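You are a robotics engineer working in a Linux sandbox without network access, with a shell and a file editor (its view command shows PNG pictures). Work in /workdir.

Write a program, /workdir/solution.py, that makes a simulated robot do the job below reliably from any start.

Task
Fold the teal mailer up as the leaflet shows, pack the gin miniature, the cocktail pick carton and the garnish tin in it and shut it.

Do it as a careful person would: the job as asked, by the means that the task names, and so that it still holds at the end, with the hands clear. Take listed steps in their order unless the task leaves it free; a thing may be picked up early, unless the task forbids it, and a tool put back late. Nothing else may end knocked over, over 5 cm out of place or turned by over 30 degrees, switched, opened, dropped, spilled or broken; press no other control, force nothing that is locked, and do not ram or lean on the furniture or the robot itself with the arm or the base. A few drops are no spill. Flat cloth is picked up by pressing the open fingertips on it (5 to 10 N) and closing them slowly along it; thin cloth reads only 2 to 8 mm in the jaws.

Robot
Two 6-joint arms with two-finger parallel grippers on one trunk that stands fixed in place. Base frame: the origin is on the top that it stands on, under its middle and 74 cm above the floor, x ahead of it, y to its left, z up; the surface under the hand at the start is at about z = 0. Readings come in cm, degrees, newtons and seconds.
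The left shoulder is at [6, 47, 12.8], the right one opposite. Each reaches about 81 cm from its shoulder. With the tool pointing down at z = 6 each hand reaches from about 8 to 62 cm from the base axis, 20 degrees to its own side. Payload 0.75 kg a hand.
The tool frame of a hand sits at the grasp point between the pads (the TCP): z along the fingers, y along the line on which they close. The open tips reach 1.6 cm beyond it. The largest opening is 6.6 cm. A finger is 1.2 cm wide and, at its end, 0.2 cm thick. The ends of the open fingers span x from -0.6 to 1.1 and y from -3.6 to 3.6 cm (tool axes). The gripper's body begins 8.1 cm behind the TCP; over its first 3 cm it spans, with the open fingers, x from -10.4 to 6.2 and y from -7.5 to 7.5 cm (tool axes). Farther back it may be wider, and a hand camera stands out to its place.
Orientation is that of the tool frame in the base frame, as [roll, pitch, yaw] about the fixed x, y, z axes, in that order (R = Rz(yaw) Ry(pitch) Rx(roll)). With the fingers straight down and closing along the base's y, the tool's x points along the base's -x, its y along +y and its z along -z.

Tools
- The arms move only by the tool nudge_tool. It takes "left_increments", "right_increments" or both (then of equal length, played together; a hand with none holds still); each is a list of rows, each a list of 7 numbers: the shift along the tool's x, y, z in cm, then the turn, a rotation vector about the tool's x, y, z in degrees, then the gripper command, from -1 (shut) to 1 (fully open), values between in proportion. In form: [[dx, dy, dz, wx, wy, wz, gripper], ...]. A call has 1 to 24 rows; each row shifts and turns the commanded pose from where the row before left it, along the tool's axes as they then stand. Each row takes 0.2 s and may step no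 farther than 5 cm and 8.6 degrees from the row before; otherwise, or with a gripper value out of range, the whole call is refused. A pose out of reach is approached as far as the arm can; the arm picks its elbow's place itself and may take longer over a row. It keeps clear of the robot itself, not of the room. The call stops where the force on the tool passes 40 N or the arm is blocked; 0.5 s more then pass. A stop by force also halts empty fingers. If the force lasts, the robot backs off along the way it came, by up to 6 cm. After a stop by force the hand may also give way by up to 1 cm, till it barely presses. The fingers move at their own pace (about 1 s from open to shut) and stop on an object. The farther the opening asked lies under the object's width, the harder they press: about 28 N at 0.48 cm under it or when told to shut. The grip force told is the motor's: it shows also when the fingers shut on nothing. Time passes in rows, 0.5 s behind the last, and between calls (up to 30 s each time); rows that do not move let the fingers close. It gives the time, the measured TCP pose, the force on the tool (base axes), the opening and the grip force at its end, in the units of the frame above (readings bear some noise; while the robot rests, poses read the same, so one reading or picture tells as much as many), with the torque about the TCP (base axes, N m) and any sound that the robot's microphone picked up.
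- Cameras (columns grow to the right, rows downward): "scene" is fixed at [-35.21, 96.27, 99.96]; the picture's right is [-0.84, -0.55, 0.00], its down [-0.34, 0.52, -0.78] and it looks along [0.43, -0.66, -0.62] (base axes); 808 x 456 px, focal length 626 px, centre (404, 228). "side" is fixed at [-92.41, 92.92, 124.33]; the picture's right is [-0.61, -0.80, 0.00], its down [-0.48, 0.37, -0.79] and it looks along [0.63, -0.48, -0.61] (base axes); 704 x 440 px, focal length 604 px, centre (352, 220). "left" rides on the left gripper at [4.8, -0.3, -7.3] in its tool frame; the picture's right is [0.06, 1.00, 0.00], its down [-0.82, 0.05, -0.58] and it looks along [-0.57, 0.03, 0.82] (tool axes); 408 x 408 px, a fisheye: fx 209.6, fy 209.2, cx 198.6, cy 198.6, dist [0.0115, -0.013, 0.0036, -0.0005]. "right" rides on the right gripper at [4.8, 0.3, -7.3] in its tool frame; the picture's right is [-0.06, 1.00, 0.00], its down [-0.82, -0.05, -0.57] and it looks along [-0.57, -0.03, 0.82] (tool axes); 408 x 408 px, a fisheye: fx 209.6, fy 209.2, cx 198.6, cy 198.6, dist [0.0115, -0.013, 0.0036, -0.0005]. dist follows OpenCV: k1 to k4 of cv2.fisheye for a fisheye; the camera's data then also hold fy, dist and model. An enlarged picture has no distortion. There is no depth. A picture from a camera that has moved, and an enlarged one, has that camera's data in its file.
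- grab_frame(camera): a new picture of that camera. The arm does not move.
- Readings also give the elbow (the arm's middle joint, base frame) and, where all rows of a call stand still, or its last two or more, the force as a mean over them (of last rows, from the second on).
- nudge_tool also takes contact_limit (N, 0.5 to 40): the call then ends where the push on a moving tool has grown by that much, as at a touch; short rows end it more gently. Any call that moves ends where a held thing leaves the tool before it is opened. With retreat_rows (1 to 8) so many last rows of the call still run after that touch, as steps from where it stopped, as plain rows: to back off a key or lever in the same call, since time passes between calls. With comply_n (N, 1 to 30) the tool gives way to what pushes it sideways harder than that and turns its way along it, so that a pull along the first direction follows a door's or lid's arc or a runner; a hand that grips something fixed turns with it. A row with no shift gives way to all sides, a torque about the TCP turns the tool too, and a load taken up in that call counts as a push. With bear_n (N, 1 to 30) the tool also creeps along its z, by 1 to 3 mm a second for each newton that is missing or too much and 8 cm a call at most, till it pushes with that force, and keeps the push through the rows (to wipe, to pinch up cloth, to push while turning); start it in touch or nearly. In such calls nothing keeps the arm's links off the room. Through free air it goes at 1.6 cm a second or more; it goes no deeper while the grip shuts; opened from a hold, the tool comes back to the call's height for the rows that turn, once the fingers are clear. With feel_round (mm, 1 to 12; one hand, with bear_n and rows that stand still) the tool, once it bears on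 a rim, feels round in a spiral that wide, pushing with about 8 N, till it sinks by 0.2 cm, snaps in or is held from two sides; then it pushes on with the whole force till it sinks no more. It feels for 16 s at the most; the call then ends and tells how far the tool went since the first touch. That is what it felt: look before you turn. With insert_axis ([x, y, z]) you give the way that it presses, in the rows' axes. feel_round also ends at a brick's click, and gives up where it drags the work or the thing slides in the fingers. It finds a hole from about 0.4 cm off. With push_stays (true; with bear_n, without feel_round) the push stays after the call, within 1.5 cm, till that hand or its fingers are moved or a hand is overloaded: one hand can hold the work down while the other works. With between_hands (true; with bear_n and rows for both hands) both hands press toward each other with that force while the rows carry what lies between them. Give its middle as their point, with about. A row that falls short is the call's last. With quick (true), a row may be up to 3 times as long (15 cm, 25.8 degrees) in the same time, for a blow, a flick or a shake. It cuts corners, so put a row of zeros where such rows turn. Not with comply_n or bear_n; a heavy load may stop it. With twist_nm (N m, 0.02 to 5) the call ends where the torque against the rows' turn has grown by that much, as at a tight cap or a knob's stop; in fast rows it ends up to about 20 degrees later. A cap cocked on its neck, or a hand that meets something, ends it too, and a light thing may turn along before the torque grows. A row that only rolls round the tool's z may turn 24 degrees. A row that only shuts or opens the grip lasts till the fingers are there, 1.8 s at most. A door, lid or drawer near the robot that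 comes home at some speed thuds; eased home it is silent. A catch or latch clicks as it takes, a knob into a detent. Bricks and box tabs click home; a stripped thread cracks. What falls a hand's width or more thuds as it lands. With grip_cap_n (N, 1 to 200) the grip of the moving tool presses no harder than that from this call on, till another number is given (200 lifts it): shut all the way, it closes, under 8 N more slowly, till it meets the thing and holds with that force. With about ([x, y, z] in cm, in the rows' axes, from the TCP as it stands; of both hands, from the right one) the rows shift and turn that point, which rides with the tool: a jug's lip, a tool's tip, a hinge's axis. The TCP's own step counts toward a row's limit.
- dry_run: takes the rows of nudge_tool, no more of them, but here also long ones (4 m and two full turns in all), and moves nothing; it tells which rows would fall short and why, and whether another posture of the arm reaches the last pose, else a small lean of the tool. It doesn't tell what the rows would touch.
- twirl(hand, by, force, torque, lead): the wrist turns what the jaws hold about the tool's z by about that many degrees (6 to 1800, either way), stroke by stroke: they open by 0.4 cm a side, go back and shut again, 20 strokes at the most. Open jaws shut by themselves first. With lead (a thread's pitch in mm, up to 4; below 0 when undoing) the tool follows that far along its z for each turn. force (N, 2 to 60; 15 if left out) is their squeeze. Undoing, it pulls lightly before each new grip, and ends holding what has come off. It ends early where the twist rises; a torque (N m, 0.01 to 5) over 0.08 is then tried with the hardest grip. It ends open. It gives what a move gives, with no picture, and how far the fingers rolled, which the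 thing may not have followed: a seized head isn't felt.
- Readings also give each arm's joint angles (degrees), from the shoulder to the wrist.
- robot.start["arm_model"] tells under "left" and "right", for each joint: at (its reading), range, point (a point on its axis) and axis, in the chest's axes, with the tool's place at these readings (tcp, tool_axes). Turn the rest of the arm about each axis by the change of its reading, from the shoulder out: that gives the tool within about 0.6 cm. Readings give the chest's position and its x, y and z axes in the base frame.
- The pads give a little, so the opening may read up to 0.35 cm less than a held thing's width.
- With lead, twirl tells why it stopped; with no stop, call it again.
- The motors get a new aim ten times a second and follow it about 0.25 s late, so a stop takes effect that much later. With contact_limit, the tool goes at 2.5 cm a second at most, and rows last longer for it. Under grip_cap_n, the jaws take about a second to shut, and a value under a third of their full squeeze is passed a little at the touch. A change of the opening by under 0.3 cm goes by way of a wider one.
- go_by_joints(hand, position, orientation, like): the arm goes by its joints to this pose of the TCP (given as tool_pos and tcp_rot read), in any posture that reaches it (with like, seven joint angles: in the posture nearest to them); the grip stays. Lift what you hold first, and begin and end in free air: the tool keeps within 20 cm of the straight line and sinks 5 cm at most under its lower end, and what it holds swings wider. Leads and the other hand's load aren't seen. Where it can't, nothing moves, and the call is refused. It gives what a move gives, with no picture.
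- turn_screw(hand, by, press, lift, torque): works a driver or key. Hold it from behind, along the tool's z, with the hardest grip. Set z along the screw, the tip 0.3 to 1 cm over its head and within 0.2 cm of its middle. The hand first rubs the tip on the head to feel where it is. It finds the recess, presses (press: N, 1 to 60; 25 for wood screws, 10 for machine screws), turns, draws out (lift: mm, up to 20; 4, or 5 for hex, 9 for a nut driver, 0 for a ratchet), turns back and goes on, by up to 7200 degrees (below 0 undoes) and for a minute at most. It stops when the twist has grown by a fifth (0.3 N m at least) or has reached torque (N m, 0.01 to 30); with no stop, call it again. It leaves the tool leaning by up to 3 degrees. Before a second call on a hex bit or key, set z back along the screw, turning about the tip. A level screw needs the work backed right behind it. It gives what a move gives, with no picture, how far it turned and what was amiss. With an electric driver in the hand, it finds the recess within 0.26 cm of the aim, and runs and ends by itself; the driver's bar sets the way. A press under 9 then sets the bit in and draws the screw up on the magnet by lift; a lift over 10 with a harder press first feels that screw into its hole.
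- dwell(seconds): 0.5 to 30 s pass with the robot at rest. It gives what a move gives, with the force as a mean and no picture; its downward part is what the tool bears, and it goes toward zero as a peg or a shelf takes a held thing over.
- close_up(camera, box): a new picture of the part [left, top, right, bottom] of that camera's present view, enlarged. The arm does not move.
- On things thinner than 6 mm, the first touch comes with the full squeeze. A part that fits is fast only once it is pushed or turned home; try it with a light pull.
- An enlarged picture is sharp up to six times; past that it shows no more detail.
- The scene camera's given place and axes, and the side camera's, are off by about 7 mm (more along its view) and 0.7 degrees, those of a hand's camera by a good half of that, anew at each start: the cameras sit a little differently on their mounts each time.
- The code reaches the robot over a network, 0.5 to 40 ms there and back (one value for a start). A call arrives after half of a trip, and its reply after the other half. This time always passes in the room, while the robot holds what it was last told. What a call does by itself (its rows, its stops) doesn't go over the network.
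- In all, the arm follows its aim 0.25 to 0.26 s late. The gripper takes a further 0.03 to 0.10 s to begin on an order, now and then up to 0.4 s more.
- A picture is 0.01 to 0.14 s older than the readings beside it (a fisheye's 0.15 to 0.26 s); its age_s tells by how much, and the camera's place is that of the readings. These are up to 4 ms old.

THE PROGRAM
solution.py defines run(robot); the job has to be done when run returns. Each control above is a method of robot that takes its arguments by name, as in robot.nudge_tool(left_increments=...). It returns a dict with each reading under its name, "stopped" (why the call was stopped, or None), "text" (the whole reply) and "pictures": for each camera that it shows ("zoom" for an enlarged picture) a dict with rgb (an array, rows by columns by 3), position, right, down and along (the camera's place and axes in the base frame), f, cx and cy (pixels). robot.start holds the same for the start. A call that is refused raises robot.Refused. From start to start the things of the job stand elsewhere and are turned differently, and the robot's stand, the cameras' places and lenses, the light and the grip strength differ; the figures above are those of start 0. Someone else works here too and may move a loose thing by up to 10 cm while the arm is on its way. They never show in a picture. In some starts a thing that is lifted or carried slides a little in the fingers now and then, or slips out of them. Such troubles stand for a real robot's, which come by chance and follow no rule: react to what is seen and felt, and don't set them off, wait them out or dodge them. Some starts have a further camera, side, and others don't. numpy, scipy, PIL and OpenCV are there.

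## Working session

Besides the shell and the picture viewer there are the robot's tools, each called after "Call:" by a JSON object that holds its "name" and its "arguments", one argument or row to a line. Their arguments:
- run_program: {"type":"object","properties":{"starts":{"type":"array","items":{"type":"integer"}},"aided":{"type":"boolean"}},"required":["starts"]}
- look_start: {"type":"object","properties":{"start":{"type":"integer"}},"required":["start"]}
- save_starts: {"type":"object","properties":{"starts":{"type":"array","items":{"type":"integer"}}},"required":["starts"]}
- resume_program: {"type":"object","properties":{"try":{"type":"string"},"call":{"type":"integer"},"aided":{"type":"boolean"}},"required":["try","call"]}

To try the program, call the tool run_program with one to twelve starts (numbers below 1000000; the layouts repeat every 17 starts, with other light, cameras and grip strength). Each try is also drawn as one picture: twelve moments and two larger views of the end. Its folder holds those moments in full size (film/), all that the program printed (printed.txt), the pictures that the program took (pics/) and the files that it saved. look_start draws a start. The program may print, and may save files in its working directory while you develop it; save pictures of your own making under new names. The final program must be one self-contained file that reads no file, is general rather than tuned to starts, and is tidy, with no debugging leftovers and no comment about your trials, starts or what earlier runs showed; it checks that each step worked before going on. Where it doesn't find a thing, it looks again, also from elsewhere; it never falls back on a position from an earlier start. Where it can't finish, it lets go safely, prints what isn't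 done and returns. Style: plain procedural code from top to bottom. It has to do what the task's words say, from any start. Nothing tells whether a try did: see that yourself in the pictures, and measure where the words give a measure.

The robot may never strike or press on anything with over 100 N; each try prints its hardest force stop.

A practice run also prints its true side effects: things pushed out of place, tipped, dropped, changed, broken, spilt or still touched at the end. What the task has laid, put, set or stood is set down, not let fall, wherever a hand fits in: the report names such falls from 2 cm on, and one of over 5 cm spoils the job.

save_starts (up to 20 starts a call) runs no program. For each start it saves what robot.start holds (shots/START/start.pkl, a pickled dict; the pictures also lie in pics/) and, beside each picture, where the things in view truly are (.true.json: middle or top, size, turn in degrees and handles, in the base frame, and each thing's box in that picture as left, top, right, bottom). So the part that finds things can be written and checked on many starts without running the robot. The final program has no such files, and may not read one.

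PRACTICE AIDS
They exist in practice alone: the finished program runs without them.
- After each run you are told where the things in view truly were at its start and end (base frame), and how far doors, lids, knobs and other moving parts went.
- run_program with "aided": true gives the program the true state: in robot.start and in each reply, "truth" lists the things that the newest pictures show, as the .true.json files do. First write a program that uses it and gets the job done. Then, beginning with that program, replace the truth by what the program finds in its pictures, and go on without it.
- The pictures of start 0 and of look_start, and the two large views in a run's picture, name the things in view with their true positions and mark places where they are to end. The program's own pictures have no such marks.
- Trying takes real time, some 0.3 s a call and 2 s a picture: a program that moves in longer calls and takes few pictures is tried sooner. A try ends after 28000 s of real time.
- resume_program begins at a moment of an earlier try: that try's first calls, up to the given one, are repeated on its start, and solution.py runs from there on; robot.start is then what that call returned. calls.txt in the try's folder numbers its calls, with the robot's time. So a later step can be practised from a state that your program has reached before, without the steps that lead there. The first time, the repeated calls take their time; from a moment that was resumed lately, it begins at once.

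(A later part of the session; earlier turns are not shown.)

```bash
cd /workdir; cat src/a_base.py src/b_cam.py
```

```text
import re
import warnings

import cv2
import numpy as np
from scipy import ndimage as ndi
from scipy.optimize import least_squares
from scipy.spatial.distance import cdist
from scipy.spatial.transform import Rotation

warnings.filterwarnings("ignore", message="Gimbal lock")

HANDS = ("left", "right")
SIDE = {"left": 1, "right": -1}
X, Y, Z = np.eye(3)


class GiveUp(Exception):
    """The job cannot be carried on."""


class S:
    """What the program knows at the moment."""


def A(*a):
    return np.array(a, float)


def unit(v):
    v = np.asarray(v, float)
    return v / np.linalg.norm(v)


def sin(a):
    return np.sin(np.radians(a))


def cos(a):
    return np.cos(np.radians(a))


def wrap(a):
    return (a + 180) % 360 - 180


def rv(v):
    """Rotation matrix of a rotation vector in degrees."""
    a = np.sqrt(v[0] ** 2 + v[1] ** 2 + v[2] ** 2)
    if a < 1e-12:
        return np.eye(3)
    K = np.array([[0, -v[2], v[1]], [v[2], 0, -v[0]], [-v[1], v[0], 0]]) / a
    return np.eye(3) + sin(a) * K + (1 - cos(a)) * K @ K


def vec(R):
    return Rotation.from_matrix(R).as_rotvec(degrees=True)


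def Rz(a):
    return rv(Z * a)


def tool(z, y):
    """Tool orientation with the fingers along z, closing as nearly as can be along y."""
    z = unit(z)
    y = unit(np.asarray(y, float) - z * (z @ np.asarray(y, float)))
    return np.stack([np.cross(y, z), y, z], 1)


DOWN = tool(-Z, Y)

# ---------------------------------------------------------------- the arms

UPPER_ARM = A(5.955, 0, 30)
FOREARM = 30.0
WRIST_TO_TCP = 20.0
JOINT_RANGE = np.array([[-175, 175], [-104, 70], [2, 178], [-175, 175], [-105, 126], [-175, 175]], float)
TIP = A(0.35, 0, 1.6)


def shoulder(h):
    return A(6, 47 * SIDE[h], 12.8)


def chain(h, q):
    """Points on the joints' axes, the axes, and the TCP pose."""
    s = shoulder(h)
    R1 = rv(Z * q[0])
    e = s + R1 @ rv(Y * q[1]) @ UPPER_ARM
    R3 = R1 @ rv(Y * (q[1] + q[2] - 90))
    w = e + R3[:, 0] * FOREARM
    R4 = R3 @ rv(X * q[3])
    R6 = R4 @ rv(Y * q[4]) @ rv(X * q[5])
    R = np.stack([-R6[:, 2], R6[:, 1], R6[:, 0]], 1)
    axes = np.array([Z, R1[:, 1], R1[:, 1], R3[:, 0], R4[:, 1], R6[:, 0]])
    return np.array([s, s, e, e, w, w]), axes, w + R6[:, 0] * WRIST_TO_TCP, R


def fk(h, q):
    return chain(h, q)[2:]


def ik(h, p, R, like=None, flip=0):
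    """Joint angles for a TCP pose, nearest to like; None where it is out of reach."""
    w = np.asarray(p) - WRIST_TO_TCP * R[:, 2] - shoulder(h)
    d, upper = np.linalg.norm(w), np.linalg.norm(UPPER_ARM)
    if d > upper + FOREARM - 0.01 or d < 5:
        return None
    rise = np.degrees(np.arcsin(w[2] / d))
    a = np.degrees(np.arccos((upper ** 2 + d * d - FOREARM ** 2) / (2 * upper * d)))
    b = np.degrees(np.arccos((FOREARM ** 2 + d * d - upper ** 2) / (2 * FOREARM * d)))
    q0 = np.degrees(np.arctan2(w[1], w[0]))
    q1 = 90 - rise - a - np.degrees(np.arctan2(UPPER_ARM[0], UPPER_ARM[2]))
    q2 = b - rise + 90 - q1
    W = (Rz(q0) @ rv(Y * (q1 + q2 - 90))).T @ np.stack([R[:, 2], R[:, 1], -R[:, 0]], 1)
    q3, q4, q5 = np.degrees([np.arctan2(W[1, 0], -W[2, 0]), np.arccos(np.clip(W[0, 0], -1, 1)),
                             np.arctan2(W[0, 1], W[0, 2])])
    both = [A(q0, q1, q2, q3, q4, q5), A(q0, q1, q2, wrap(q3 + 180), -q4, wrap(q5 + 180))]
    if like is None:
        return both[flip]
    return min(both, key=lambda q: np.abs(q - like)[3:].sum())


def margin(q):
    return -99 if q is None else min((q - JOINT_RANGE[:, 0]).min(), (JOINT_RANGE[:, 1] - q).min())


def weight_torque(h, q):
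    """About the torque that the arm's weight puts on each joint, N m."""
    P, axes, p, R = chain(h, q)
    links = [(0.79, 1, P[1] + (P[2] - P[1]) * 0.68), (0.32, 2, P[2] + (P[4] - P[2]) * 0.35),
             (0.41, 3, P[2] + (P[4] - P[2]) * 0.84), (0.115, 4, P[4] + R[:, 2] * 4.7),
             (0.68, 5, P[4] + R @ A(-2.2, 0, 10.5))]
    return np.array([sum(np.cross(c - P[j], -Z * 0.0981 * m) @ axes[j] for m, k, c in links if k >= j)
                     for j in range(6)])


def read_pose(h):
    return A(*S.r[h + "_tool_pos"]), Rotation.from_euler("xyz", S.r[h + "_tcp_rot"], degrees=True).as_matrix()


def read_joints(h):
    q, m = S.r[h + "_joint angles"], -SIDE[h]
    q = A(m * q[0], q[1], q[3], m * q[4], q[5], m * q[6])
    fine = ik(h, *read_pose(h), q)
    return fine if fine is not None and np.abs(fine - q).max() < 1 else q


def pose(h):
    """Where the TCP truly is."""
    return fk(h, read_joints(h) + S.offset[h])


# ---------------------------------------------------------------- cameras

def camera_pose(c):
    u, _, v = np.linalg.svd(np.stack([c["right"], c["down"], c["along"]], 1))
    return np.array(c["position"], float), u @ v


def project(c, at, P):
    """Pixels of points for the camera c standing at the pose at."""
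    d = (np.asarray(P, float) - at[0]) @ at[1]
    x, y, z = d[..., 0], d[..., 1], d[..., 2]
    if "dist" in c:
        r = np.hypot(x, y) + 1e-9
        t, k = np.arctan2(r, z), c["dist"]
        s = t * (1 + k[0] * t ** 2 + k[1] * t ** 4 + k[2] * t ** 6 + k[3] * t ** 8) / r
    else:
        s = 1 / np.maximum(z, 1e-3)
    return np.stack([c["cx"] + c["f"] * x * s, c["cy"] + c.get("fy", c["f"]) * y * s], -1)


def rays(c, at, px):
    px = np.asarray(px, float)
    x, y = (px[..., 0] - c["cx"]) / c["f"], (px[..., 1] - c["cy"]) / c.get("fy", c["f"])
    if "dist" not in c:
        return np.stack([x, y, np.ones_like(x)], -1) @ at[1].T
    r = np.hypot(x, y) + 1e-9
    t, k = r, c["dist"]
    for _ in range(6):
        t = r / (1 + k[0] * t ** 2 + k[1] * t ** 4 + k[2] * t ** 6 + k[3] * t ** 8)
    return np.stack([x / r * np.sin(t), y / r * np.sin(t), np.cos(t)], -1) @ at[1].T


def sample(image, px):
    return ndi.map_coordinates(image, [px[..., 1] - 0.5, px[..., 0] - 0.5], order=1, cval=0)


def hand_camera(h, q, offset=None, mount=None):
    offset = S.offset[h] if offset is None else offset
    mount = S.mount[h] if mount is None else mount
    p, R = fk(h, q + offset)
    return p + R @ mount[0], R @ mount[1]


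def snap(camera):
    """A new picture, with the camera's corrected pose under "at"."""
    c = dict(call("grab_frame", camera=camera)["pictures"][camera])
    if camera in HANDS:
        c["hand"], c["q"] = camera, read_joints(camera)
        c["at"] = hand_camera(camera, c["q"])
    else:
        c["at"] = S.fixed.get(camera, camera_pose(c))
    return c


# ---------------------------------------------------------------- the mailer
# Mailer frame: origin under the middle of the floor panel, u to the right, v toward the lid, z up.
# Panels are given as they lie in the flat blank; s = 1 is the right side, s = -1 the left.

HALF_CARD = 0.08
LID_PARTS = ("lid", "tuck", ("wing", 1), ("wing", -1))


def mirrored(half):
    return half + [(-u, v) for u, v in half[::-1]]


def make_panels():
    """Name: (parent, a point on the crease, the crease's axis, outline)."""
    panels = {
        "floor": (None, (0, 0), X, mirrored([(8.55, -5.35), (8.55, 5.35)])),
        "front": ("floor", (0, -5.35), -X,
                  mirrored([(0.2, -9.65), (0.75, -9.95), (1.07, -10.7), (8.33, -10.7), (8.33, -5.35)])),
        "back": ("floor", (0, 5.35), X, mirrored([(8.33, 5.35), (8.33, 10.74)])),
        "lid": ("back", (0, 10.74), X, mirrored([(7.76, 10.74), (7.76, 21.2)])),
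        "tuck": ("lid", (0, 21.2), X, mirrored([(7.3, 21.2), (7.3, 23.9), (7.2, 24.6), (6.7, 25.4), (5.9, 25.9),
                                                (5.1, 26.07)]))}
    ear = np.array([(8.33, 5.55), (12.87, 5.55), (13.27, 5.97), (13.27, 9), (10.75, 10.4), (8.33, 10.52)])
    wing = np.array([(7.7, 10.97), (8.3, 11.05), (9, 11.35), (10, 12.1), (11, 13.25), (11.7, 14.3), (12.3, 15.35),
                     (12.3, 19.1), (7.7, 20.7)])
    for s in (1, -1):
        for name, parent, crease, outline in (
                ("front ear", "front", 8.33, ear * [1, -1]), ("back ear", "back", 8.33, ear),
                ("wing", "lid", 7.7, wing),
                ("outer", "floor", 8.58, [(8.58, -5.42), (13.98, -5.42), (13.98, 5.42), (8.58, 5.42)]),
                ("top", ("outer", s), 13.98, [(13.98, -5.15), (14.46, -5.12), (14.46, 5.12), (13.98, 5.15)]),
                ("inner", ("top", s), 14.46, [(14.46, -5.12), (19.67, -4.82), (19.67, 4.82), (14.46, 5.12)])):
            panels[name, s] = (parent, (s * crease, 0), -s * Y, np.array(outline) * [s, 1])
    return panels


def edge_samples(polygon, step=0.4):
    """Points along a polygon's sides, with the outward normals."""
    polygon = np.asarray(polygon, float)
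    turn = np.sign(cv2.contourArea(polygon.astype(np.float32), oriented=True))
    P, N = [], []
    for a, b in zip(polygon, np.roll(polygon, -1, 0)):
        length = np.linalg.norm(b - a)
        n, t = int(np.ceil(length / step)), (b - a) / length
        P += [[*(a + (b - a) * (i + 0.5) / n), HALF_CARD] for i in range(n)]
        N += [[turn * t[1], -turn * t[0], 0]] * n
    return np.array(P), np.array(N)


PANELS = make_panels()
EDGES = {name: edge_samples(panel[3]) for name, panel in PANELS.items()}
SURFACES = {name: np.concatenate([P.mean(0) + (P[::3] - P.mean(0)) * k for k in (1, 0.7, 0.4, 0.1)])
            for name, (P, _) in EDGES.items()}


def frames(angles, box=(0, 0, 0)):
    """For each panel, the rotation and shift that take it from the flat blank to its folded place."""
    out = {None: (Rz(box[2]), A(box[0], box[1], 0))}
    for name, (parent, point, axis, _) in PANELS.items():
        (R, t), turn, point = out[parent], rv(axis * angles.get(name, 0)), A(*point, HALF_CARD)
        out[name] = (R @ turn, t + R @ (point - turn @ point))
    return out


def on_panel(name, u, v, lift=0.0, angles=None):
    """Box-frame place of a point of a panel, lift above its inner face."""
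    R, t = frames(S.angle if angles is None else angles)[name]
    return R @ A(u, v, HALF_CARD + lift) + t


def silhouette(c, at, F):
    mask = np.zeros(c["rgb"].shape[:2], np.uint8)
    for name in PANELS:
        P = EDGES[name][0] @ F[name][0].T + F[name][1]
        ahead = unit_rows(P - at[0]) @ at[1][:, 2] > 0.1
        if ahead.sum() > 2:
            cv2.fillPoly(mask, [np.round(8 * (project(c, at, P[ahead]) - 0.5)).astype(np.int32)], 1, shift=3)
    return cv2.morphologyEx(mask, cv2.MORPH_CLOSE, np.ones((3, 3), np.uint8)).astype(np.float32)


def unit_rows(P):
    return P / (np.linalg.norm(P, axis=-1, keepdims=True) + 1e-9)


def teal_score(c):
    """Above zero on the teal card, below zero on the wood, about zero on what is black or grey."""
    if "teal" not in c:
        rgb = c["rgb"].astype(np.float32)
        c["teal"] = rgb[..., 1] - rgb[..., 0]
    return c["teal"]


def find_edges(c, px, m, reach):
    """Where the card's edge against the wood lies near each pixel px, searched along its outward normal m."""
    s = np.arange(-reach - 2, reach + 2.01, 0.5)
    v = sample(teal_score(c), px[:, None] + s[None, :, None] * m[:, None])
    fits = (v[:, :-8] > 14) & (v[:, 8:] < -8)
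    drop = np.where(fits, (v[:, 3:-5] - v[:, 5:-3]) * (1 - 0.3 * np.abs(s[4:-4]) / reach), -1)
    k, i = drop.argmax(1), np.arange(len(px))
    w = v[i[:, None], k[:, None] + np.arange(9)]
    inside = np.clip((w - w[:, -1:]) / (w[:, :1] - w[:, -1:] + 1e-9), 0, 1)
    return drop[i, k] > 0, px + (s[k] + (inside.sum(1) - 0.5) * 0.5)[:, None] * m


def card_edges(c, at, F, reach):
    """For each panel on the mailer's outline: its edge points, the pixels found for them, and their normals."""
    mask, found = silhouette(c, at, F), {}
    for name, (P, N) in EDGES.items():
        R, t = F[name]
        P = P + Z * HALF_CARD * np.sign((at[0] - R @ P[0] - t) @ R[:, 2])
        W = P @ R.T + t
        px = project(c, at, W)
        along = project(c, at, W + 0.05 * np.cross(N, Z) @ R.T) - px
        m = unit_rows(along[:, ::-1] * [1, -1])
        m *= np.sign((m * (project(c, at, W + 0.05 * N @ R.T) - px)).sum(1))[:, None]
        outer = (sample(mask, px + 3.5 * m) < 0.3) & (sample(mask, px - 3 * m) > 0.7)
        if outer.any():
            good, seen = find_edges(c, px[outer], m[outer], reach)
            if good.any():
                found[name] = P[outer][good], seen[good], m[outer][good]
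    return found


def edge_errors(c, at, F, found):
    if not found:
        return np.zeros(0)
    W = np.concatenate([P @ F[name][0].T + F[name][1] for name, (P, _, _) in found.items()])
    px, m = (np.concatenate([f[i] for f in found.values()]) for i in (1, 2))
    return ((project(c, at, W) - px) * m).sum(1)


def align_camera(c, box, first=24):
    """The camera pose from which the flat blank at box looks as in the picture, and the edges found."""
    at, F = c["at"], frames({}, box)
    for reach in [r for r in (24, 18, 12, 8, 5) if r <= first] + [3, 3, 1.5]:
        found = card_edges(c, at, F, reach)
        if len(edge_errors(c, at, F, found)) < 30:
            return None

        def moved(x):
            return at[0] + x[:3], rv(x[3:]) @ at[1]

        at = moved(least_squares(lambda x: np.r_[edge_errors(c, moved(x), F, found), x[:3] * reach ** 2 / 300],
                                 np.zeros(6), loss="cauchy", f_scale=max(0.5, reach / 6)).x)
    if np.mean(np.abs(edge_errors(c, at, F, card_edges(c, at, F, 4))) < 0.9) < 0.7:
        return None
    return at, found


def fit_mailer(views, box, angle, first=12, shift=1.0, bend=5.0):
    """The place and the bent creases' angles that fit the mailer's outline in the pictures, and how many
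    edge points then agree."""
    bent = [name for name in angle if angle[name] and (not S.tray or name in LID_PARTS)]
    spread = np.r_[shift, shift, 4 * shift, [bend] * len(bent)]

    def unpack(x):
        x = x * spread
        return box + x[:3], {**angle, **{name: angle[name] + d for name, d in zip(bent, x[3:])}}

    def errors(x):
        F = frames(*unpack(x)[::-1])
        return np.concatenate([edge_errors(c, c["at"], F, f) for c, f in zip(views, found)])

    x = np.zeros(len(spread))
    for reach in [r for r in (24, 18, 12, 8, 5) if r <= first] + [3, 3]:
        found = [card_edges(c, c["at"], frames(*unpack(x)[::-1]), reach) for c in views]
        scale = max(0.7, reach / 5)
        for _ in range(4):
            e = errors(x)
            J = np.stack([errors(x + d) - e for d in 1e-3 * np.eye(len(x))], 1) / 1e-3
            w = 0.3 / (scale ** 2 + e ** 2)
            x = x - np.linalg.solve(J.T @ (J * w[:, None]) + np.eye(len(x)), J.T @ (w * e) + x)
    return (*unpack(x), int((np.abs(errors(x)) < 1.2).sum()))


def backdrop(c):
    """1 well inside the teal card, -1 well inside the table or the floor, 0 where a picture does not tell."""
    if "backdrop" not in c:
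        card, ground = (cv2.erode(np.uint8(mask), np.ones((3, 3), np.uint8)) for mask in (colours(c)["teal"], teal_score(c) < -8))
        c["backdrop"] = np.float32(card) - np.float32(ground)
    return c["backdrop"]


def covered(c, box, angle):
    """The areas (square cm) of card and of ground that the mailer's outline takes in, in one picture."""
    seen = silhouette(c, c["at"], frames(angle, box)) * backdrop(c)
    return A((seen > 0).sum(), (seen < 0).sum()) * (np.linalg.norm(c["at"][0] - A(*box[:2], 3)) / c["f"]) ** 2


def search_mailer(views):
    """The place within 13 cm and 40 degrees of the last one at which the mailer's shape lies best on teal."""
    F = frames(S.angle)
    P = np.concatenate([SURFACES[name] @ F[name][0].T + F[name][1] for name in PANELS])[::5]
    places = np.stack(np.meshgrid(*[np.arange(-13, 13.1, 1)] * 2, 0), -1).reshape(-1, 1, 3) + A(*S.box[:2], 0)
    best = (-99, S.box)
    for yaw in S.box[2] + np.arange(-40, 41, 5):
        W = places + P @ Rz(yaw).T
        score = sum(sample(cv2.blur(backdrop(c), (5, 5)), project(c, c["at"], W)).mean(1) for c in views)
        if score.max() > best[0]:
            best = (score.max(), A(*places[score.argmax(), 0, :2], yaw))
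    return best[1]


def locate(*cameras, learn=(), **options):
    """Look at the mailer and bring its place, and the angles of the creases in learn, up to date."""
    views = [snap(camera) for camera in cameras]
    box, angle, agree = fit_mailer(views, S.box, S.angle, **options)
    card, ground = sum(covered(c, box, angle) for c in views)
    if agree < 25 or ground > 0.06 * card:
        more = views + [snap(camera) for camera in S.fixed if camera not in cameras]
        found = fit_mailer(views, search_mailer(more), S.angle, first=18, shift=2)
        before, after = (sum(covered(c, *fit[:2]) for c in more) @ (1, -2) for fit in ((box, angle), found))
        print('  search', agree, round(card), round(ground), round(before), round(after), found[0], found[2]) #D
        if after > before + 0.08 * abs(after):
            box, angle, agree = found
    if agree >= 25:
        S.box = box
        S.angle.update({name: angle[name] for name in learn if name in angle})
    return views


def look(h, **options):
    """Let the hand come to rest, and locate the mailer with its camera."""
    play({h: [S.aim[h]]})
    return locate(h, **options)[0]


def shape_seen(views, shapes):
    """Which of the shapes (changed crease angles) the pictures show. The first stands unless another fits clearly better."""
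    scores = np.zeros(len(shapes))
    for c in views:
        box = fit_mailer([c], S.box, S.angle, first=8)[0]
        scores += [covered(c, box, {**S.angle, **shape}) @ (1, -1) for shape in shapes]
    print('  shapes', np.round(scores - scores[0]).astype(int)[1:]) #D
    scores[0] += 5
    return shapes[scores.argmax()]


# ---------------------------------------------------------------- self-calibration

TIP_CORNERS = np.array([[0.87, -3.3, 1.6], [-0.16, -3.3, 1.6], [0.87, 3.32, 1.6], [-0.16, 3.32, 1.6]])


def fingertip_corners(views):
    """Pixels of the four corners of the open fingertips, from several pictures of one hand camera."""
    image = np.percentile([c["rgb"].max(2) for c in views], 80, axis=0)
    corners = []
    for s, x0, x1 in ((-1, 70, 190), (1, 205, 325)):
        w = ndi.zoom(image[120:225, x0:x1], 4, order=1, grid_mode=True, mode="nearest")
        dark, bright = np.percentile(w, [8, 70])
        mask = ndi.binary_fill_holes(w < dark + 0.58 * (bright - dark)).astype(np.uint8)
        P = (max(cv2.findContours(mask, cv2.RETR_EXTERNAL, cv2.CHAIN_APPROX_NONE)[0], key=len)[:, 0] + 0.5) / 4
        P = P + [x0, 120]
        a, b = P[np.argmax(P @ [-0.6 * s, -1])], P[np.argmax(P @ [-s, 0.03])]
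        from_a, from_b = np.linalg.norm(P - a, axis=1), np.linalg.norm(P - b, axis=1)
        lines = []
        for part in ((from_a > 3) & (from_a < 22) & ((P[:, 0] - a[0]) * s > 2),
                     (P[:, 1] > a[1] + 2.5) & (P[:, 1] < b[1] - 2.5) & (np.abs(P[:, 0] - b[0]) < 6),
                     (P[:, 1] > b[1] + 3) & (from_b < 22) & (np.abs(P[:, 0] - b[0]) < 12)):
            if part.sum() < 12:
                return None
            middle = P[part].mean(0)
            normal = np.linalg.svd(P[part] - middle)[2][1]
            lines.append((normal, normal @ middle))
        for i in (0, 1):
            corners.append(np.linalg.lstsq(np.array([lines[i][0], lines[i + 1][0]]),
                                           A(lines[i][1], lines[i + 1][1]), rcond=None)[0])
    return np.array(corners)


def calibrate(views):
    """Fit the joints' offsets, the hand cameras' mounts and the blank's place to pictures of the flat blank."""
    tips = {h: fingertip_corners([c for c in views if c["hand"] == h]) for h in HANDS}

    def unpack(x):
        offset = {h: x[12 * i:12 * i + 6] for i, h in enumerate(HANDS)}
        mount = {h: (S.given_mount[h][0] + x[12 * i + 6:12 * i + 9], rv(x[12 * i + 9:12 * i + 12]) @ S.given_mount[h][1])
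                 for i, h in enumerate(HANDS)}
        return offset, mount, S.box + x[24:]

    def errors(x):
        offset, mount, box = unpack(x)
        F = frames({}, box)
        out = [edge_errors(c, hand_camera(c["hand"], c["q"], offset[c["hand"]], mount[c["hand"]]), F, c["found"])
               for c in views]
        for h in HANDS:
            if tips[h] is not None:
                lens = next(c for c in views if c["hand"] == h)
                out.append(4 * (project(lens, mount[h], TIP_CORNERS) - tips[h]).ravel())
        return np.concatenate(out)

    spread = np.r_[np.tile([0.7, 0.7, 0.7, 3, 3, 3, 0.5, 0.5, 0.5, 0.3, 0.3, 0.3], 2), 5, 5, 10]
    x = least_squares(lambda x: np.r_[errors(x), x / spread], np.zeros(27), loss="soft_l1", f_scale=3).x
    x = least_squares(lambda x: np.r_[errors(x), x / spread], x, loss="cauchy", f_scale=1).x
    error = np.median(np.abs(errors(x)))
    S.offset, S.mount, S.box = unpack(x)
    return error
```

```bash
cd /workdir; cat src/c_move.py src/d_survey.py
```

```text
# ---------------------------------------------------------------- moving
# A waypoint is (place of the TCP, orientation, opening in cm, force that the tool is to exert).

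JOINT_STIFFNESS = A(200, 230, 260, 110, 300, 100)
OPEN = 6.6
NO_FORCE = np.zeros(3)


def call(name, **arguments):
    reply = getattr(S.robot, name)(**arguments)
    S.r = {**S.r, **reply}
    S.clicks += sum(line.count("click") for line in reply["text"].split("\n") if line.startswith("heard"))
    return reply


def begin(robot):
    S.robot, S.r, S.fixed, S.angle, S.place, S.tray = robot, dict(robot.start), {}, {}, {}, False
    S.holder = None
    S.clicks, S.fixed_cameras = 0, [camera for camera in robot.start["pictures"] if camera not in HANDS]
    S.offset = {h: np.zeros(6) for h in HANDS}
    S.sent = {h: read_pose(h) for h in HANDS}
    S.aim = {h: (*read_pose(h), OPEN, NO_FORCE) for h in HANDS}
    S.given_mount = {}
    for h in HANDS:
        (p, R), at = read_pose(h), camera_pose(robot.start["pictures"][h])
        S.given_mount[h] = (R.T @ (at[0] - p), R.T @ at[1])
    S.mount = dict(S.given_mount)


def joint_lag(h, q):
    """How far each joint stays behind its command for its friction, degrees."""
    return A(0.15, 0.42, 0.45, 0.16, 0.23, 0.18) + A(0, 0.105, 0, 0, 0.1, 0) * np.abs(weight_torque(h, q))


def joint_give(h, q, force):
    """How far the command must lead each joint for the fingertips to exert a force, degrees."""
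    P, axes, p, R = chain(h, q)
    return np.degrees(np.cross(axes, (p + R @ TIP - P) / 100) @ force / JOINT_STIFFNESS)


def line(a, b, step=3.0, turn=7.0, rows=1):
    """Waypoints from a to b."""
    w, d = vec(a[1].T @ b[1]), b[0] - a[0]
    n = int(max(rows, np.ceil(np.linalg.norm(d) / step - 1e-6), np.ceil(np.linalg.norm(w) / turn - 1e-6)))
    return [(a[0] + d * t, a[1] @ rv(w * t), *(u + (v - u) * t for u, v in zip(a[2:], b[2:])))
            for t in np.arange(1, n + 1) / n]


def route(start, stops, step=3.0, turn=7.0, rows=1):
    """Waypoints from start through the stops."""
    return [w for a, b in zip([start] + stops, stops) for w in line(a, b, step, turn, rows)]


def commands(h, waypoints):
    """The poses to send so that the true tool follows the waypoints despite offsets and friction."""
    q = read_joints(h)
    sent = ik(h, *S.sent[h], q)
    lead = np.zeros(6) if sent is None else sent - q - joint_give(h, q, S.aim[h][3])
    out = []
    for p, R, gap, force in waypoints:
        want = ik(h, p, R, q + S.offset[h])
        if want is None:
            raise GiveUp("a pose is out of the %s arm's reach" % h)
        want = want - S.offset[h]
        lag = joint_lag(h, want)
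        moves = np.abs(want - q) > 0.06
        lead = np.where(moves, np.sign(want - q) * lag, np.clip(lead, -0.7 * lag, 0.7 * lag))
        q = np.where(moves, want, q)
        out.append((*fk(h, q + lead + joint_give(h, q, force)), gap))
    return out


def play(paths, holding=False, **options):
    """Run waypoints for one hand or both together. Returns why it was stopped (a touch, a lost hold), or None."""
    n = max(len(p) for p in paths.values())
    paths = {h: p + [p[-1]] * (n - len(p)) for h, p in paths.items()}
    while n:
        wanted = {h: commands(h, p[:24]) for h, p in paths.items()}
        rows, last, done = {h: [] for h in paths}, {h: (*S.sent[h], S.aim[h][2]) for h in paths}, 0
        origin = []
        for i in range(min(n, 24)):
            k = max(len(line(last[h], wanted[h][i], 4.9, 8.5)) for h in paths)
            if done and len(rows[next(iter(rows))]) + k > 24:
                break
            for h in paths:
                for b in line(last[h], wanted[h][i], 4.9, 8.5, k):
                    a = last[h]
                    rows[h].append([*map(float, a[1].T @ (b[0] - a[0])), *map(float, vec(a[1].T @ b[1])),
                                    float(np.clip(2 * b[2] / OPEN - 1, -1, 1))])
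                    last[h] = b
            done, origin = done + 1, origin + [i] * k
        reply = call("nudge_tool", **{h + "_increments": rows[h] for h in paths}, **options)
        for h in paths:
            S.sent[h], S.aim[h] = last[h][:2], paths[h][done - 1]
        stopped = reply["stopped"]
        if stopped:
            lost = "left the tool" in stopped
            for h in paths if lost else HANDS:
                S.sent[h], S.aim[h] = read_pose(h), (*pose(h), S.aim[h][2], NO_FORCE)
            if not lost and "as was asked" not in stopped:
                raise GiveUp("a hand met something in its way")
            if not lost or holding:
                return stopped
            done = max(1, origin[int(re.search(r"row (\d+)", stopped).group(1)) - 1])
        for h in paths:
            if not S.aim[h][3].any():
                (p, R), aim = pose(h), S.aim[h]
                S.sent[h] = (S.sent[h][0] + 0.55 * np.clip(p - aim[0], -0.6, 0.6),
                             rv(0.4 * np.clip(vec(R @ aim[1].T), -1, 1)) @ S.sent[h][1])
        paths, n = {h: p[done:] for h, p in paths.items()}, n - done
    return None


def go(h, *stops, step=3.0, turn=7.0, rows=1, **options):
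    return play({h: route(S.aim[h], list(stops), step, turn, rows)}, **options)


def shifted(w, d, gap=None):
    """The waypoint w moved by d (base frame), exerting no force."""
    return w[0] + d, w[1], w[2] if gap is None else gap, NO_FORCE


def grip(h, gap, **options):
    return play({h: [(*S.aim[h][:2], gap, S.aim[h][3])] * 2}, **options)


def settle(*hands, within=0.12, tries=2):
    """Take out what is left of the difference between the hands and their aims."""
    for _ in range(tries):
        off = [h for h in hands if np.linalg.norm(pose(h)[0] - S.aim[h][0]) > within]
        if off:
            play({h: [S.aim[h]] for h in off})


# Balls (x, y, z, radius) in the tool frame that cover the gripper's body and one finger.
BODY = np.array([[0, 5.7, -9.3, 2.3], [0, -5.7, -9.3, 2.3], [0, 2.4, -9.8, 2.7], [0, -2.4, -9.8, 2.7], [4.9, 0, -7.5, 1.5],
                 [-8.3, 0, -10.6, 2.9], [-4.5, 0, -12, 2], [0, 0, -14, 3], [0, 0, -19, 3.6]])
FINGER = np.array([[0.35, 0.25, 1.0, 0.65], [0.3, 0.7, -0.5, 1.1], [0.15, 1.2, -2.7, 1.6], [0, 1.5, -5.8, 2.0]])
POST_RADIUS = 3.0
BASE_RADIUS = 9.0


def other(h):
    return HANDS[1 - HANDS.index(h)]


def balls(h, q, gap):
    """Middles and radii of balls that cover an arm; the first eight are the fingers'."""
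    P, _, p, R = chain(h, q)
    finger = FINGER + [0, gap / 2, 0, 0]
    hand = np.r_[finger, finger * [1, -1, 1, 1], BODY]
    forearm = P[4] + np.arange(0.2, 1.1, 0.2)[:, None] * (P[2] - P[4])
    return np.r_[p + hand[:, :3] @ R.T, forearm], np.r_[hand[:, 3], [3.5] * 5]


def card_points(angles=None):
    """Points all over the mailer's raised panels, and on the other things that stand up from the table."""
    F = frames(S.angle if angles is None else angles, S.box)
    P = np.concatenate([SURFACES[name] @ F[name][0].T + F[name][1] for name in PANELS])
    return np.concatenate([P[P[:, 2] > 0.5], [[0, 0, -99]], *(thing_points(name, at) for name, at in S.place.items())])


def room(h, q, gap, card, fingers=False):
    """The least distance from an arm to its base, the post, the other arm, the table and the card."""
    P, r = balls(h, q, gap)
    Q, s = balls(other(h), read_joints(other(h)) + S.offset[other(h)], S.aim[other(h)][2])
    k = 0 if fingers else 8
    base = np.hypot(np.linalg.norm((P - shoulder(h))[:, :2], axis=1), np.maximum(0, P[:, 2] - 6)) - r - BASE_RADIUS
    return min(base[8:].min(), (np.linalg.norm(P[:, :2], axis=1) - r).min() - POST_RADIUS - 1, (cdist(P, Q) - r[:, None] - s).min() - 1,
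               (P[k:, 2] - r[k:]).min(), (cdist(P[k:], card).min(1) - r[k:]).min())


def ease(h, waypoints, flip=0, card=None):
    """How far a path keeps from the arm's limits and the stretched wrist (degrees) and from obstacles (mm)."""
    worst, before, card = 99, None, card_points() if card is None else card
    for p, R, gap, _ in waypoints:
        q = ik(h, p, R, flip=flip)
        if q is None or before is not None and np.abs(q - before).max() > 120:
            return -99
        worst, before = min(worst, margin(q), 1.5 * (abs(q[4]) - 6), q[2] - 16, 10 * room(h, q, gap, card)), q
    return worst


def choose(h, make, options, flips=(0,), enough=15, card=None):
    """The first of the options, and the wrist's side, whose path make(option) is easy enough, else the easiest."""
    best = (-99, None, None)
    for flip in flips:
        for option in options:
            score = ease(h, make(option), flip, card)
            if score >= enough:
                return option, flip
            if score > best[0]:
                best = (score, option, flip)
    if best[0] < 0:
        raise GiveUp("the %s arm finds no posture for the next move" % h)
    return best[1:]


def joint_line(h, a, b, parts=1):
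    """Joint angles from a to b, in steps that rows can take, or in parts of such steps."""
    fine = [fk(h, a + (b - a) * s) for s in np.linspace(0, 1, 11)]
    n = max(max(np.linalg.norm(u[0] - v[0]) / 3.6, np.linalg.norm(vec(u[1].T @ v[1])) / 7) for u, v in zip(fine, fine[1:]))
    n = int(np.ceil(parts * max(1, 10 * n, np.abs(b - a).max() / 9)))
    return [a + (b - a) * i / n for i in range(1, n + 1)]


def swing_route(h, w):
    """Waypoints to w along a straight line in joint angles, the wrist staying bent the way it is."""
    start = read_joints(h) + S.offset[h]
    return [(*fk(h, q), w[2], NO_FORCE) for q in joint_line(h, start, ik(h, *w[:2], flip=int(start[4] < 0)))]


def jump(h, q, gap):
    """Go to the angles q by the joints, which lets the wrist bend over to the other side."""
    aim, q, m = (*fk(h, q), gap, NO_FORCE), q - S.offset[h], -SIDE[h]
    p, R = fk(h, q)
    call("go_by_joints", hand=h, position=p.tolist(),
         orientation=Rotation.from_matrix(R).as_euler("xyz", degrees=True).tolist(),
         like=A(m * q[0], q[1], 0, q[2], m * q[3], q[4], m * q[5]).tolist())
    sag = A(0, 0.2, 0.08, 0, 0, 0) * np.abs(weight_torque(h, q))
    S.sent[h], S.aim[h] = fk(h, q + sag), aim


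def travel(h, w, flip=0):
    """Go to w through free air, by way of higher places if the straight way is not clear."""
    now, card, gap = int(read_joints(h)[4] < 0), card_points(), S.aim[h][2]
    a, b = ik(h, *S.aim[h][:2], flip=now), ik(h, *w[:2], flip=flip)
    if a is None or b is None:
        raise GiveUp("a pose is out of the %s arm's reach" % h)
    tight = [(fk(h, q)[0], min(most, 1.3 - room(h, q, g, card, True))) for q, g, most in ((a, gap, 9), (b, w[2], 0.7))]

    def clearance(q0, q1, gap):
        """The least room on the way; where an end of the journey is tight, so may be its last centimetres."""
        return min(room(h, q, gap, card, True) + max(0, *(lack - 0.2 * np.linalg.norm(fk(h, q)[0] - p) for p, lack in tight))
                   for q in joint_line(h, q0, q1, 2))

    def ways_out(end, q):
        """For places near an end: how far off, how clear the way there is, and the angles."""
        ways = []
        for back, out, up in ((0, 0, 0), (4, 0, 0), (0, 0, 4), (8, 0, 2), (0, 0, 8), (0, 4, 8), (0, 8, 4), (6, 4, 8), (0, 8, 14),
                              (0, 14, 10), (0, 14, 20), (0, 22, 20)):
            via = ik(h, end[0] - back * end[1][:, 2] + A(0.2 * out, SIDE[h] * out, up), end[1], flip=int(q[4] < 0))
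            if not back + out + up or margin(via) > 2 and abs(via[4]) > 7 and np.abs(via - q).max() < 100:
                ways.append((back + out + up, clearance(q, via, end[2]), via))
        return ways

    starts, ends, best = ways_out(S.aim[h], a), ways_out(w, b), (-99, None, None)
    for u, v in sorted(((u, v) for u in starts for v in ends), key=lambda pair: pair[0][0] + pair[1][0]):
        if min(u[1], v[1]) > best[0]:
            clear = min(u[1], v[1], clearance(u[2], v[2], w[2]) - 3 * (now != flip))
            best = max(best, (clear, u[2], v[2]), key=lambda way: way[0])
        if best[0] >= 1.2:
            break
    if best[0] < 0.2:
        raise GiveUp("the %s arm finds no clear way" % h)
    legs = [[(*fk(h, q), g, NO_FORCE) for q in joint_line(h, *leg)]
            for leg, g in (((a, best[1]), gap), (best[1:], w[2]), ((best[2], b), w[2]))]
    if now == flip:
        return play({h: legs[0] + legs[1] + legs[2]})
    play({h: legs[0] + [shifted(legs[0][-1], 0, w[2])]})
    jump(h, best[2], w[2])
    return play({h: legs[2]})


def at_box(u, v, z):
    return A(*S.box[:2], 0) + Rz(S.box[2]) @ A(u, v, z)


def in_box(p):
    return Rz(S.box[2]).T @ (p - A(*S.box[:2], 0))


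def hand_on(s):
    """The hand on the mailer's right (1) or left (-1) side."""
    return "left" if s * sin(S.box[2]) > 0 else "right"


def toward(s, azimuth=0):
    """The level box-frame direction from side s to the middle, turned toward the lid by azimuth."""
    return A(-s * cos(azimuth), sin(azimuth), 0)


def lean(d, e, sx=1):
    """Box-frame orientation: fingers toward the level direction d, e degrees below the level,
    finger sx below the other."""
    z, x = d * cos(e) - Z * sin(e), -sx * np.cross(Z, d)
    return np.stack([x, np.cross(z, x), z], 1)


def astride(d, e):
    """Box-frame orientation: fingers toward the level direction d, e degrees below the level, side by side."""
    return tool(d * cos(e) - Z * sin(e), np.cross(Z, d))


def tip_at(p, R, gap=0.0, finger=0, force=NO_FORCE):
    """The waypoint that has a fingertip (finger -1 or 1, or 0 for the middle) at p; all in the box frame."""
    M = Rz(S.box[2])
    return at_box(*p) - M @ R @ (TIP + Y * finger * gap / 2), M @ R, gap, M @ np.asarray(force, float)


# ---------------------------------------------------------------- finding the blank

GRID = 0.5
LOOKOUTS = ((65, 24, 30), (110, 38, 30), (20, 22, 22), (40, 30, 48))


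def from_above(c, image, centre, half, z=0.0):
    """An image of the camera c laid out on the level z: rows along x, columns along y; zero where it is not seen."""
    x, y = (centre[i] + np.arange(-half, half + 0.01, GRID) for i in (0, 1))
    P = np.stack(np.broadcast_arrays(x[:, None], y[None, :], z), -1)
    ahead = unit_rows(P - c["at"][0]) @ c["at"][1][:, 2] > 0.35
    return sample(image, project(c, c["at"], P)) * ahead


def blank_pattern(yaw):
    """The flat blank from above: 1 on the card, -1 on a band round it."""
    n = int(31 / GRID)
    card = np.zeros((2 * n + 1, 2 * n + 1), np.uint8)
    for *_, outline in PANELS.values():
        corners = (np.asarray(outline, float) @ Rz(yaw)[:2, :2].T / GRID + n)[:, ::-1]
        cv2.fillPoly(card, [np.round(8 * corners).astype(np.int32)], 1, shift=3)
    return np.float32((2.0 * card - cv2.dilate(card, np.ones((11, 11), np.uint8))) / card.sum())


def match_blank(c, centre, within, yaws):
    """How well, and where, the flat blank's shape fits the picture best."""
    teal = teal_score(c)
    top = from_above(c, np.float32(teal > 14) - np.float32(teal < -12), centre, within + 31).astype(np.float32)
    best = (-9, None)
    for yaw in yaws:
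        _, score, _, (j, i) = cv2.minMaxLoc(cv2.matchTemplate(top, blank_pattern(yaw), cv2.TM_CCORR))
        if score > best[0]:
            best = (score, A(centre[0] - within + i * GRID, centre[1] - within + j * GRID, wrap(yaw)))
    return best


def lookout(h, azimuth=65, x=24, y=30):
    """A high place beside the work, the camera turned to the middle by azimuth."""
    return A(x, y * SIDE[h], 31), Rz(-azimuth * SIDE[h]) @ DOWN, OPEN, NO_FORCE


def park(*hands):
    for h in hands:
        travel(h, lookout(h))


def find_blank():
    S.box = A(99, 0, 0)
    for where in LOOKOUTS:
        play({h: swing_route(h, lookout(h, *where)) for h in HANDS})
        views = [snap(camera) for camera in ("left", "right", "scene")]
        score, S.box = max((match_blank(c, (20, 0), 45, range(0, 360, 5)) for c in views), key=lambda m: m[0])
        if score > 0.7:
            return views
    raise GiveUp("the flat mailer was not found")


def study_blank(c):
    """Find the blank's edges in a picture from a camera whose pose is only roughly known."""
    score, box = match_blank(c, S.box, 8, S.box[2] + np.arange(-14, 15, 2))
    if score < 0.3:
        return False
    turn = Rz(S.box[2] - box[2])
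    c["at"] = A(*S.box[:2], 0) + turn @ (c["at"][0] - A(*box[:2], 0)), turn @ c["at"][1]
    aligned = align_camera(c, S.box, 12)
    if aligned:
        c["at"], c["found"] = aligned
    return bool(aligned)


def calibrate_arms():
    """Let each hand look at the blank from several sides, and learn from that where hands and cameras truly are."""
    views = []
    for h in HANDS:
        p = at_box(0, 2, 13)
        d = unit((p - shoulder(h)) * [1, 1, 0])
        across = np.cross(Z, d)
        for back, tilt, azimuth, roll in ((6, 0, 0, 0), (8, 35, 90, 70), (2, 35, 0, 30), (8, 35, 270, -70), (12, 25, 180, -20)):
            R = rv((across * cos(azimuth) + d * sin(azimuth)) * -tilt) @ tool(-Z, Rz(roll) @ across)
            places = [(p - d * (back + more), R, OPEN, NO_FORCE) for more in range(0, 40, 2)]
            travel(h, choose(h, lambda w: [w], places, enough=12)[0])
            play({h: [S.aim[h]]})
            c = snap(h)
            if study_blank(c):
                views.append(c)
        travel(h, lookout(h))
    if min(sum(c["hand"] == h for c in views) for h in HANDS) < 3:
        raise GiveUp("the hands' cameras do not see the flat mailer well enough")
    calibrate(views)
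    for c in views:
        c["at"] = hand_camera(c["hand"], c["q"])
    for camera in S.fixed_cameras:
        c = snap(camera)
        if study_blank(c):
            S.fixed[camera] = c["at"]
            views.append(c)
    return views


def viewpoint(h, v=3.0, azimuth=0, e=62, distance=17):
    """A place from which the hand's camera, turned to the hand's own side, sees the whole mailer past the fingers."""
    s = side_of(h)
    d = toward(s, azimuth)
    R = tool(d * cos(e) - Z * sin(e), np.cross(d, Z))
    return tip_at(A(0, v, 3) - distance * R[:, 2], R, OPEN)


def inspect(h, **options):
    travel(h, choose(h, lambda w: [w], [viewpoint(h, e=e, distance=d) for d in (17, 21, 14) for e in (62, 72, 52)])[0])
    return look(h, **options)


def check_shape(h, shapes):
    """Look which of the shapes the mailer has now, and note it. True if it is the first."""
    S.angle.update(shapes[0])
    shape = shape_seen([inspect(h)] + [snap(camera) for camera in S.fixed], shapes)
    S.angle.update(shape)
    show(f'check {"ok" if shape is shapes[0] else shape}') #D
    return shape is shapes[0]


def table_edge(views):
    """The x at which the table ends ahead of the robot, and the length of edge (cm) that was seen."""
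    votes = 0
    for c in views:
        kind, value = colours(c), c["rgb"].max(2)
        dark = ~kind["wood"] & ~kind["teal"] & (value < 0.62 * np.median(value[kind["wood"]])) if kind["wood"].any() else 0 * value
        wood, dark = (from_above(c, np.float32(image), (45, 0), 35) for image in (kind["wood"], dark))
        votes = np.maximum(votes, wood[:-8] * wood[2:-6] * wood[3:-5] * dark[4:-4] * dark[5:-3] * dark[8:]).astype(np.float32)
    votes = ndi.maximum_filter1d(votes, 3, axis=0).sum(1) + votes.sum(1)
    return 10 + GRID * (votes.argmax() + 3.5), votes.max() * GRID / 2
```

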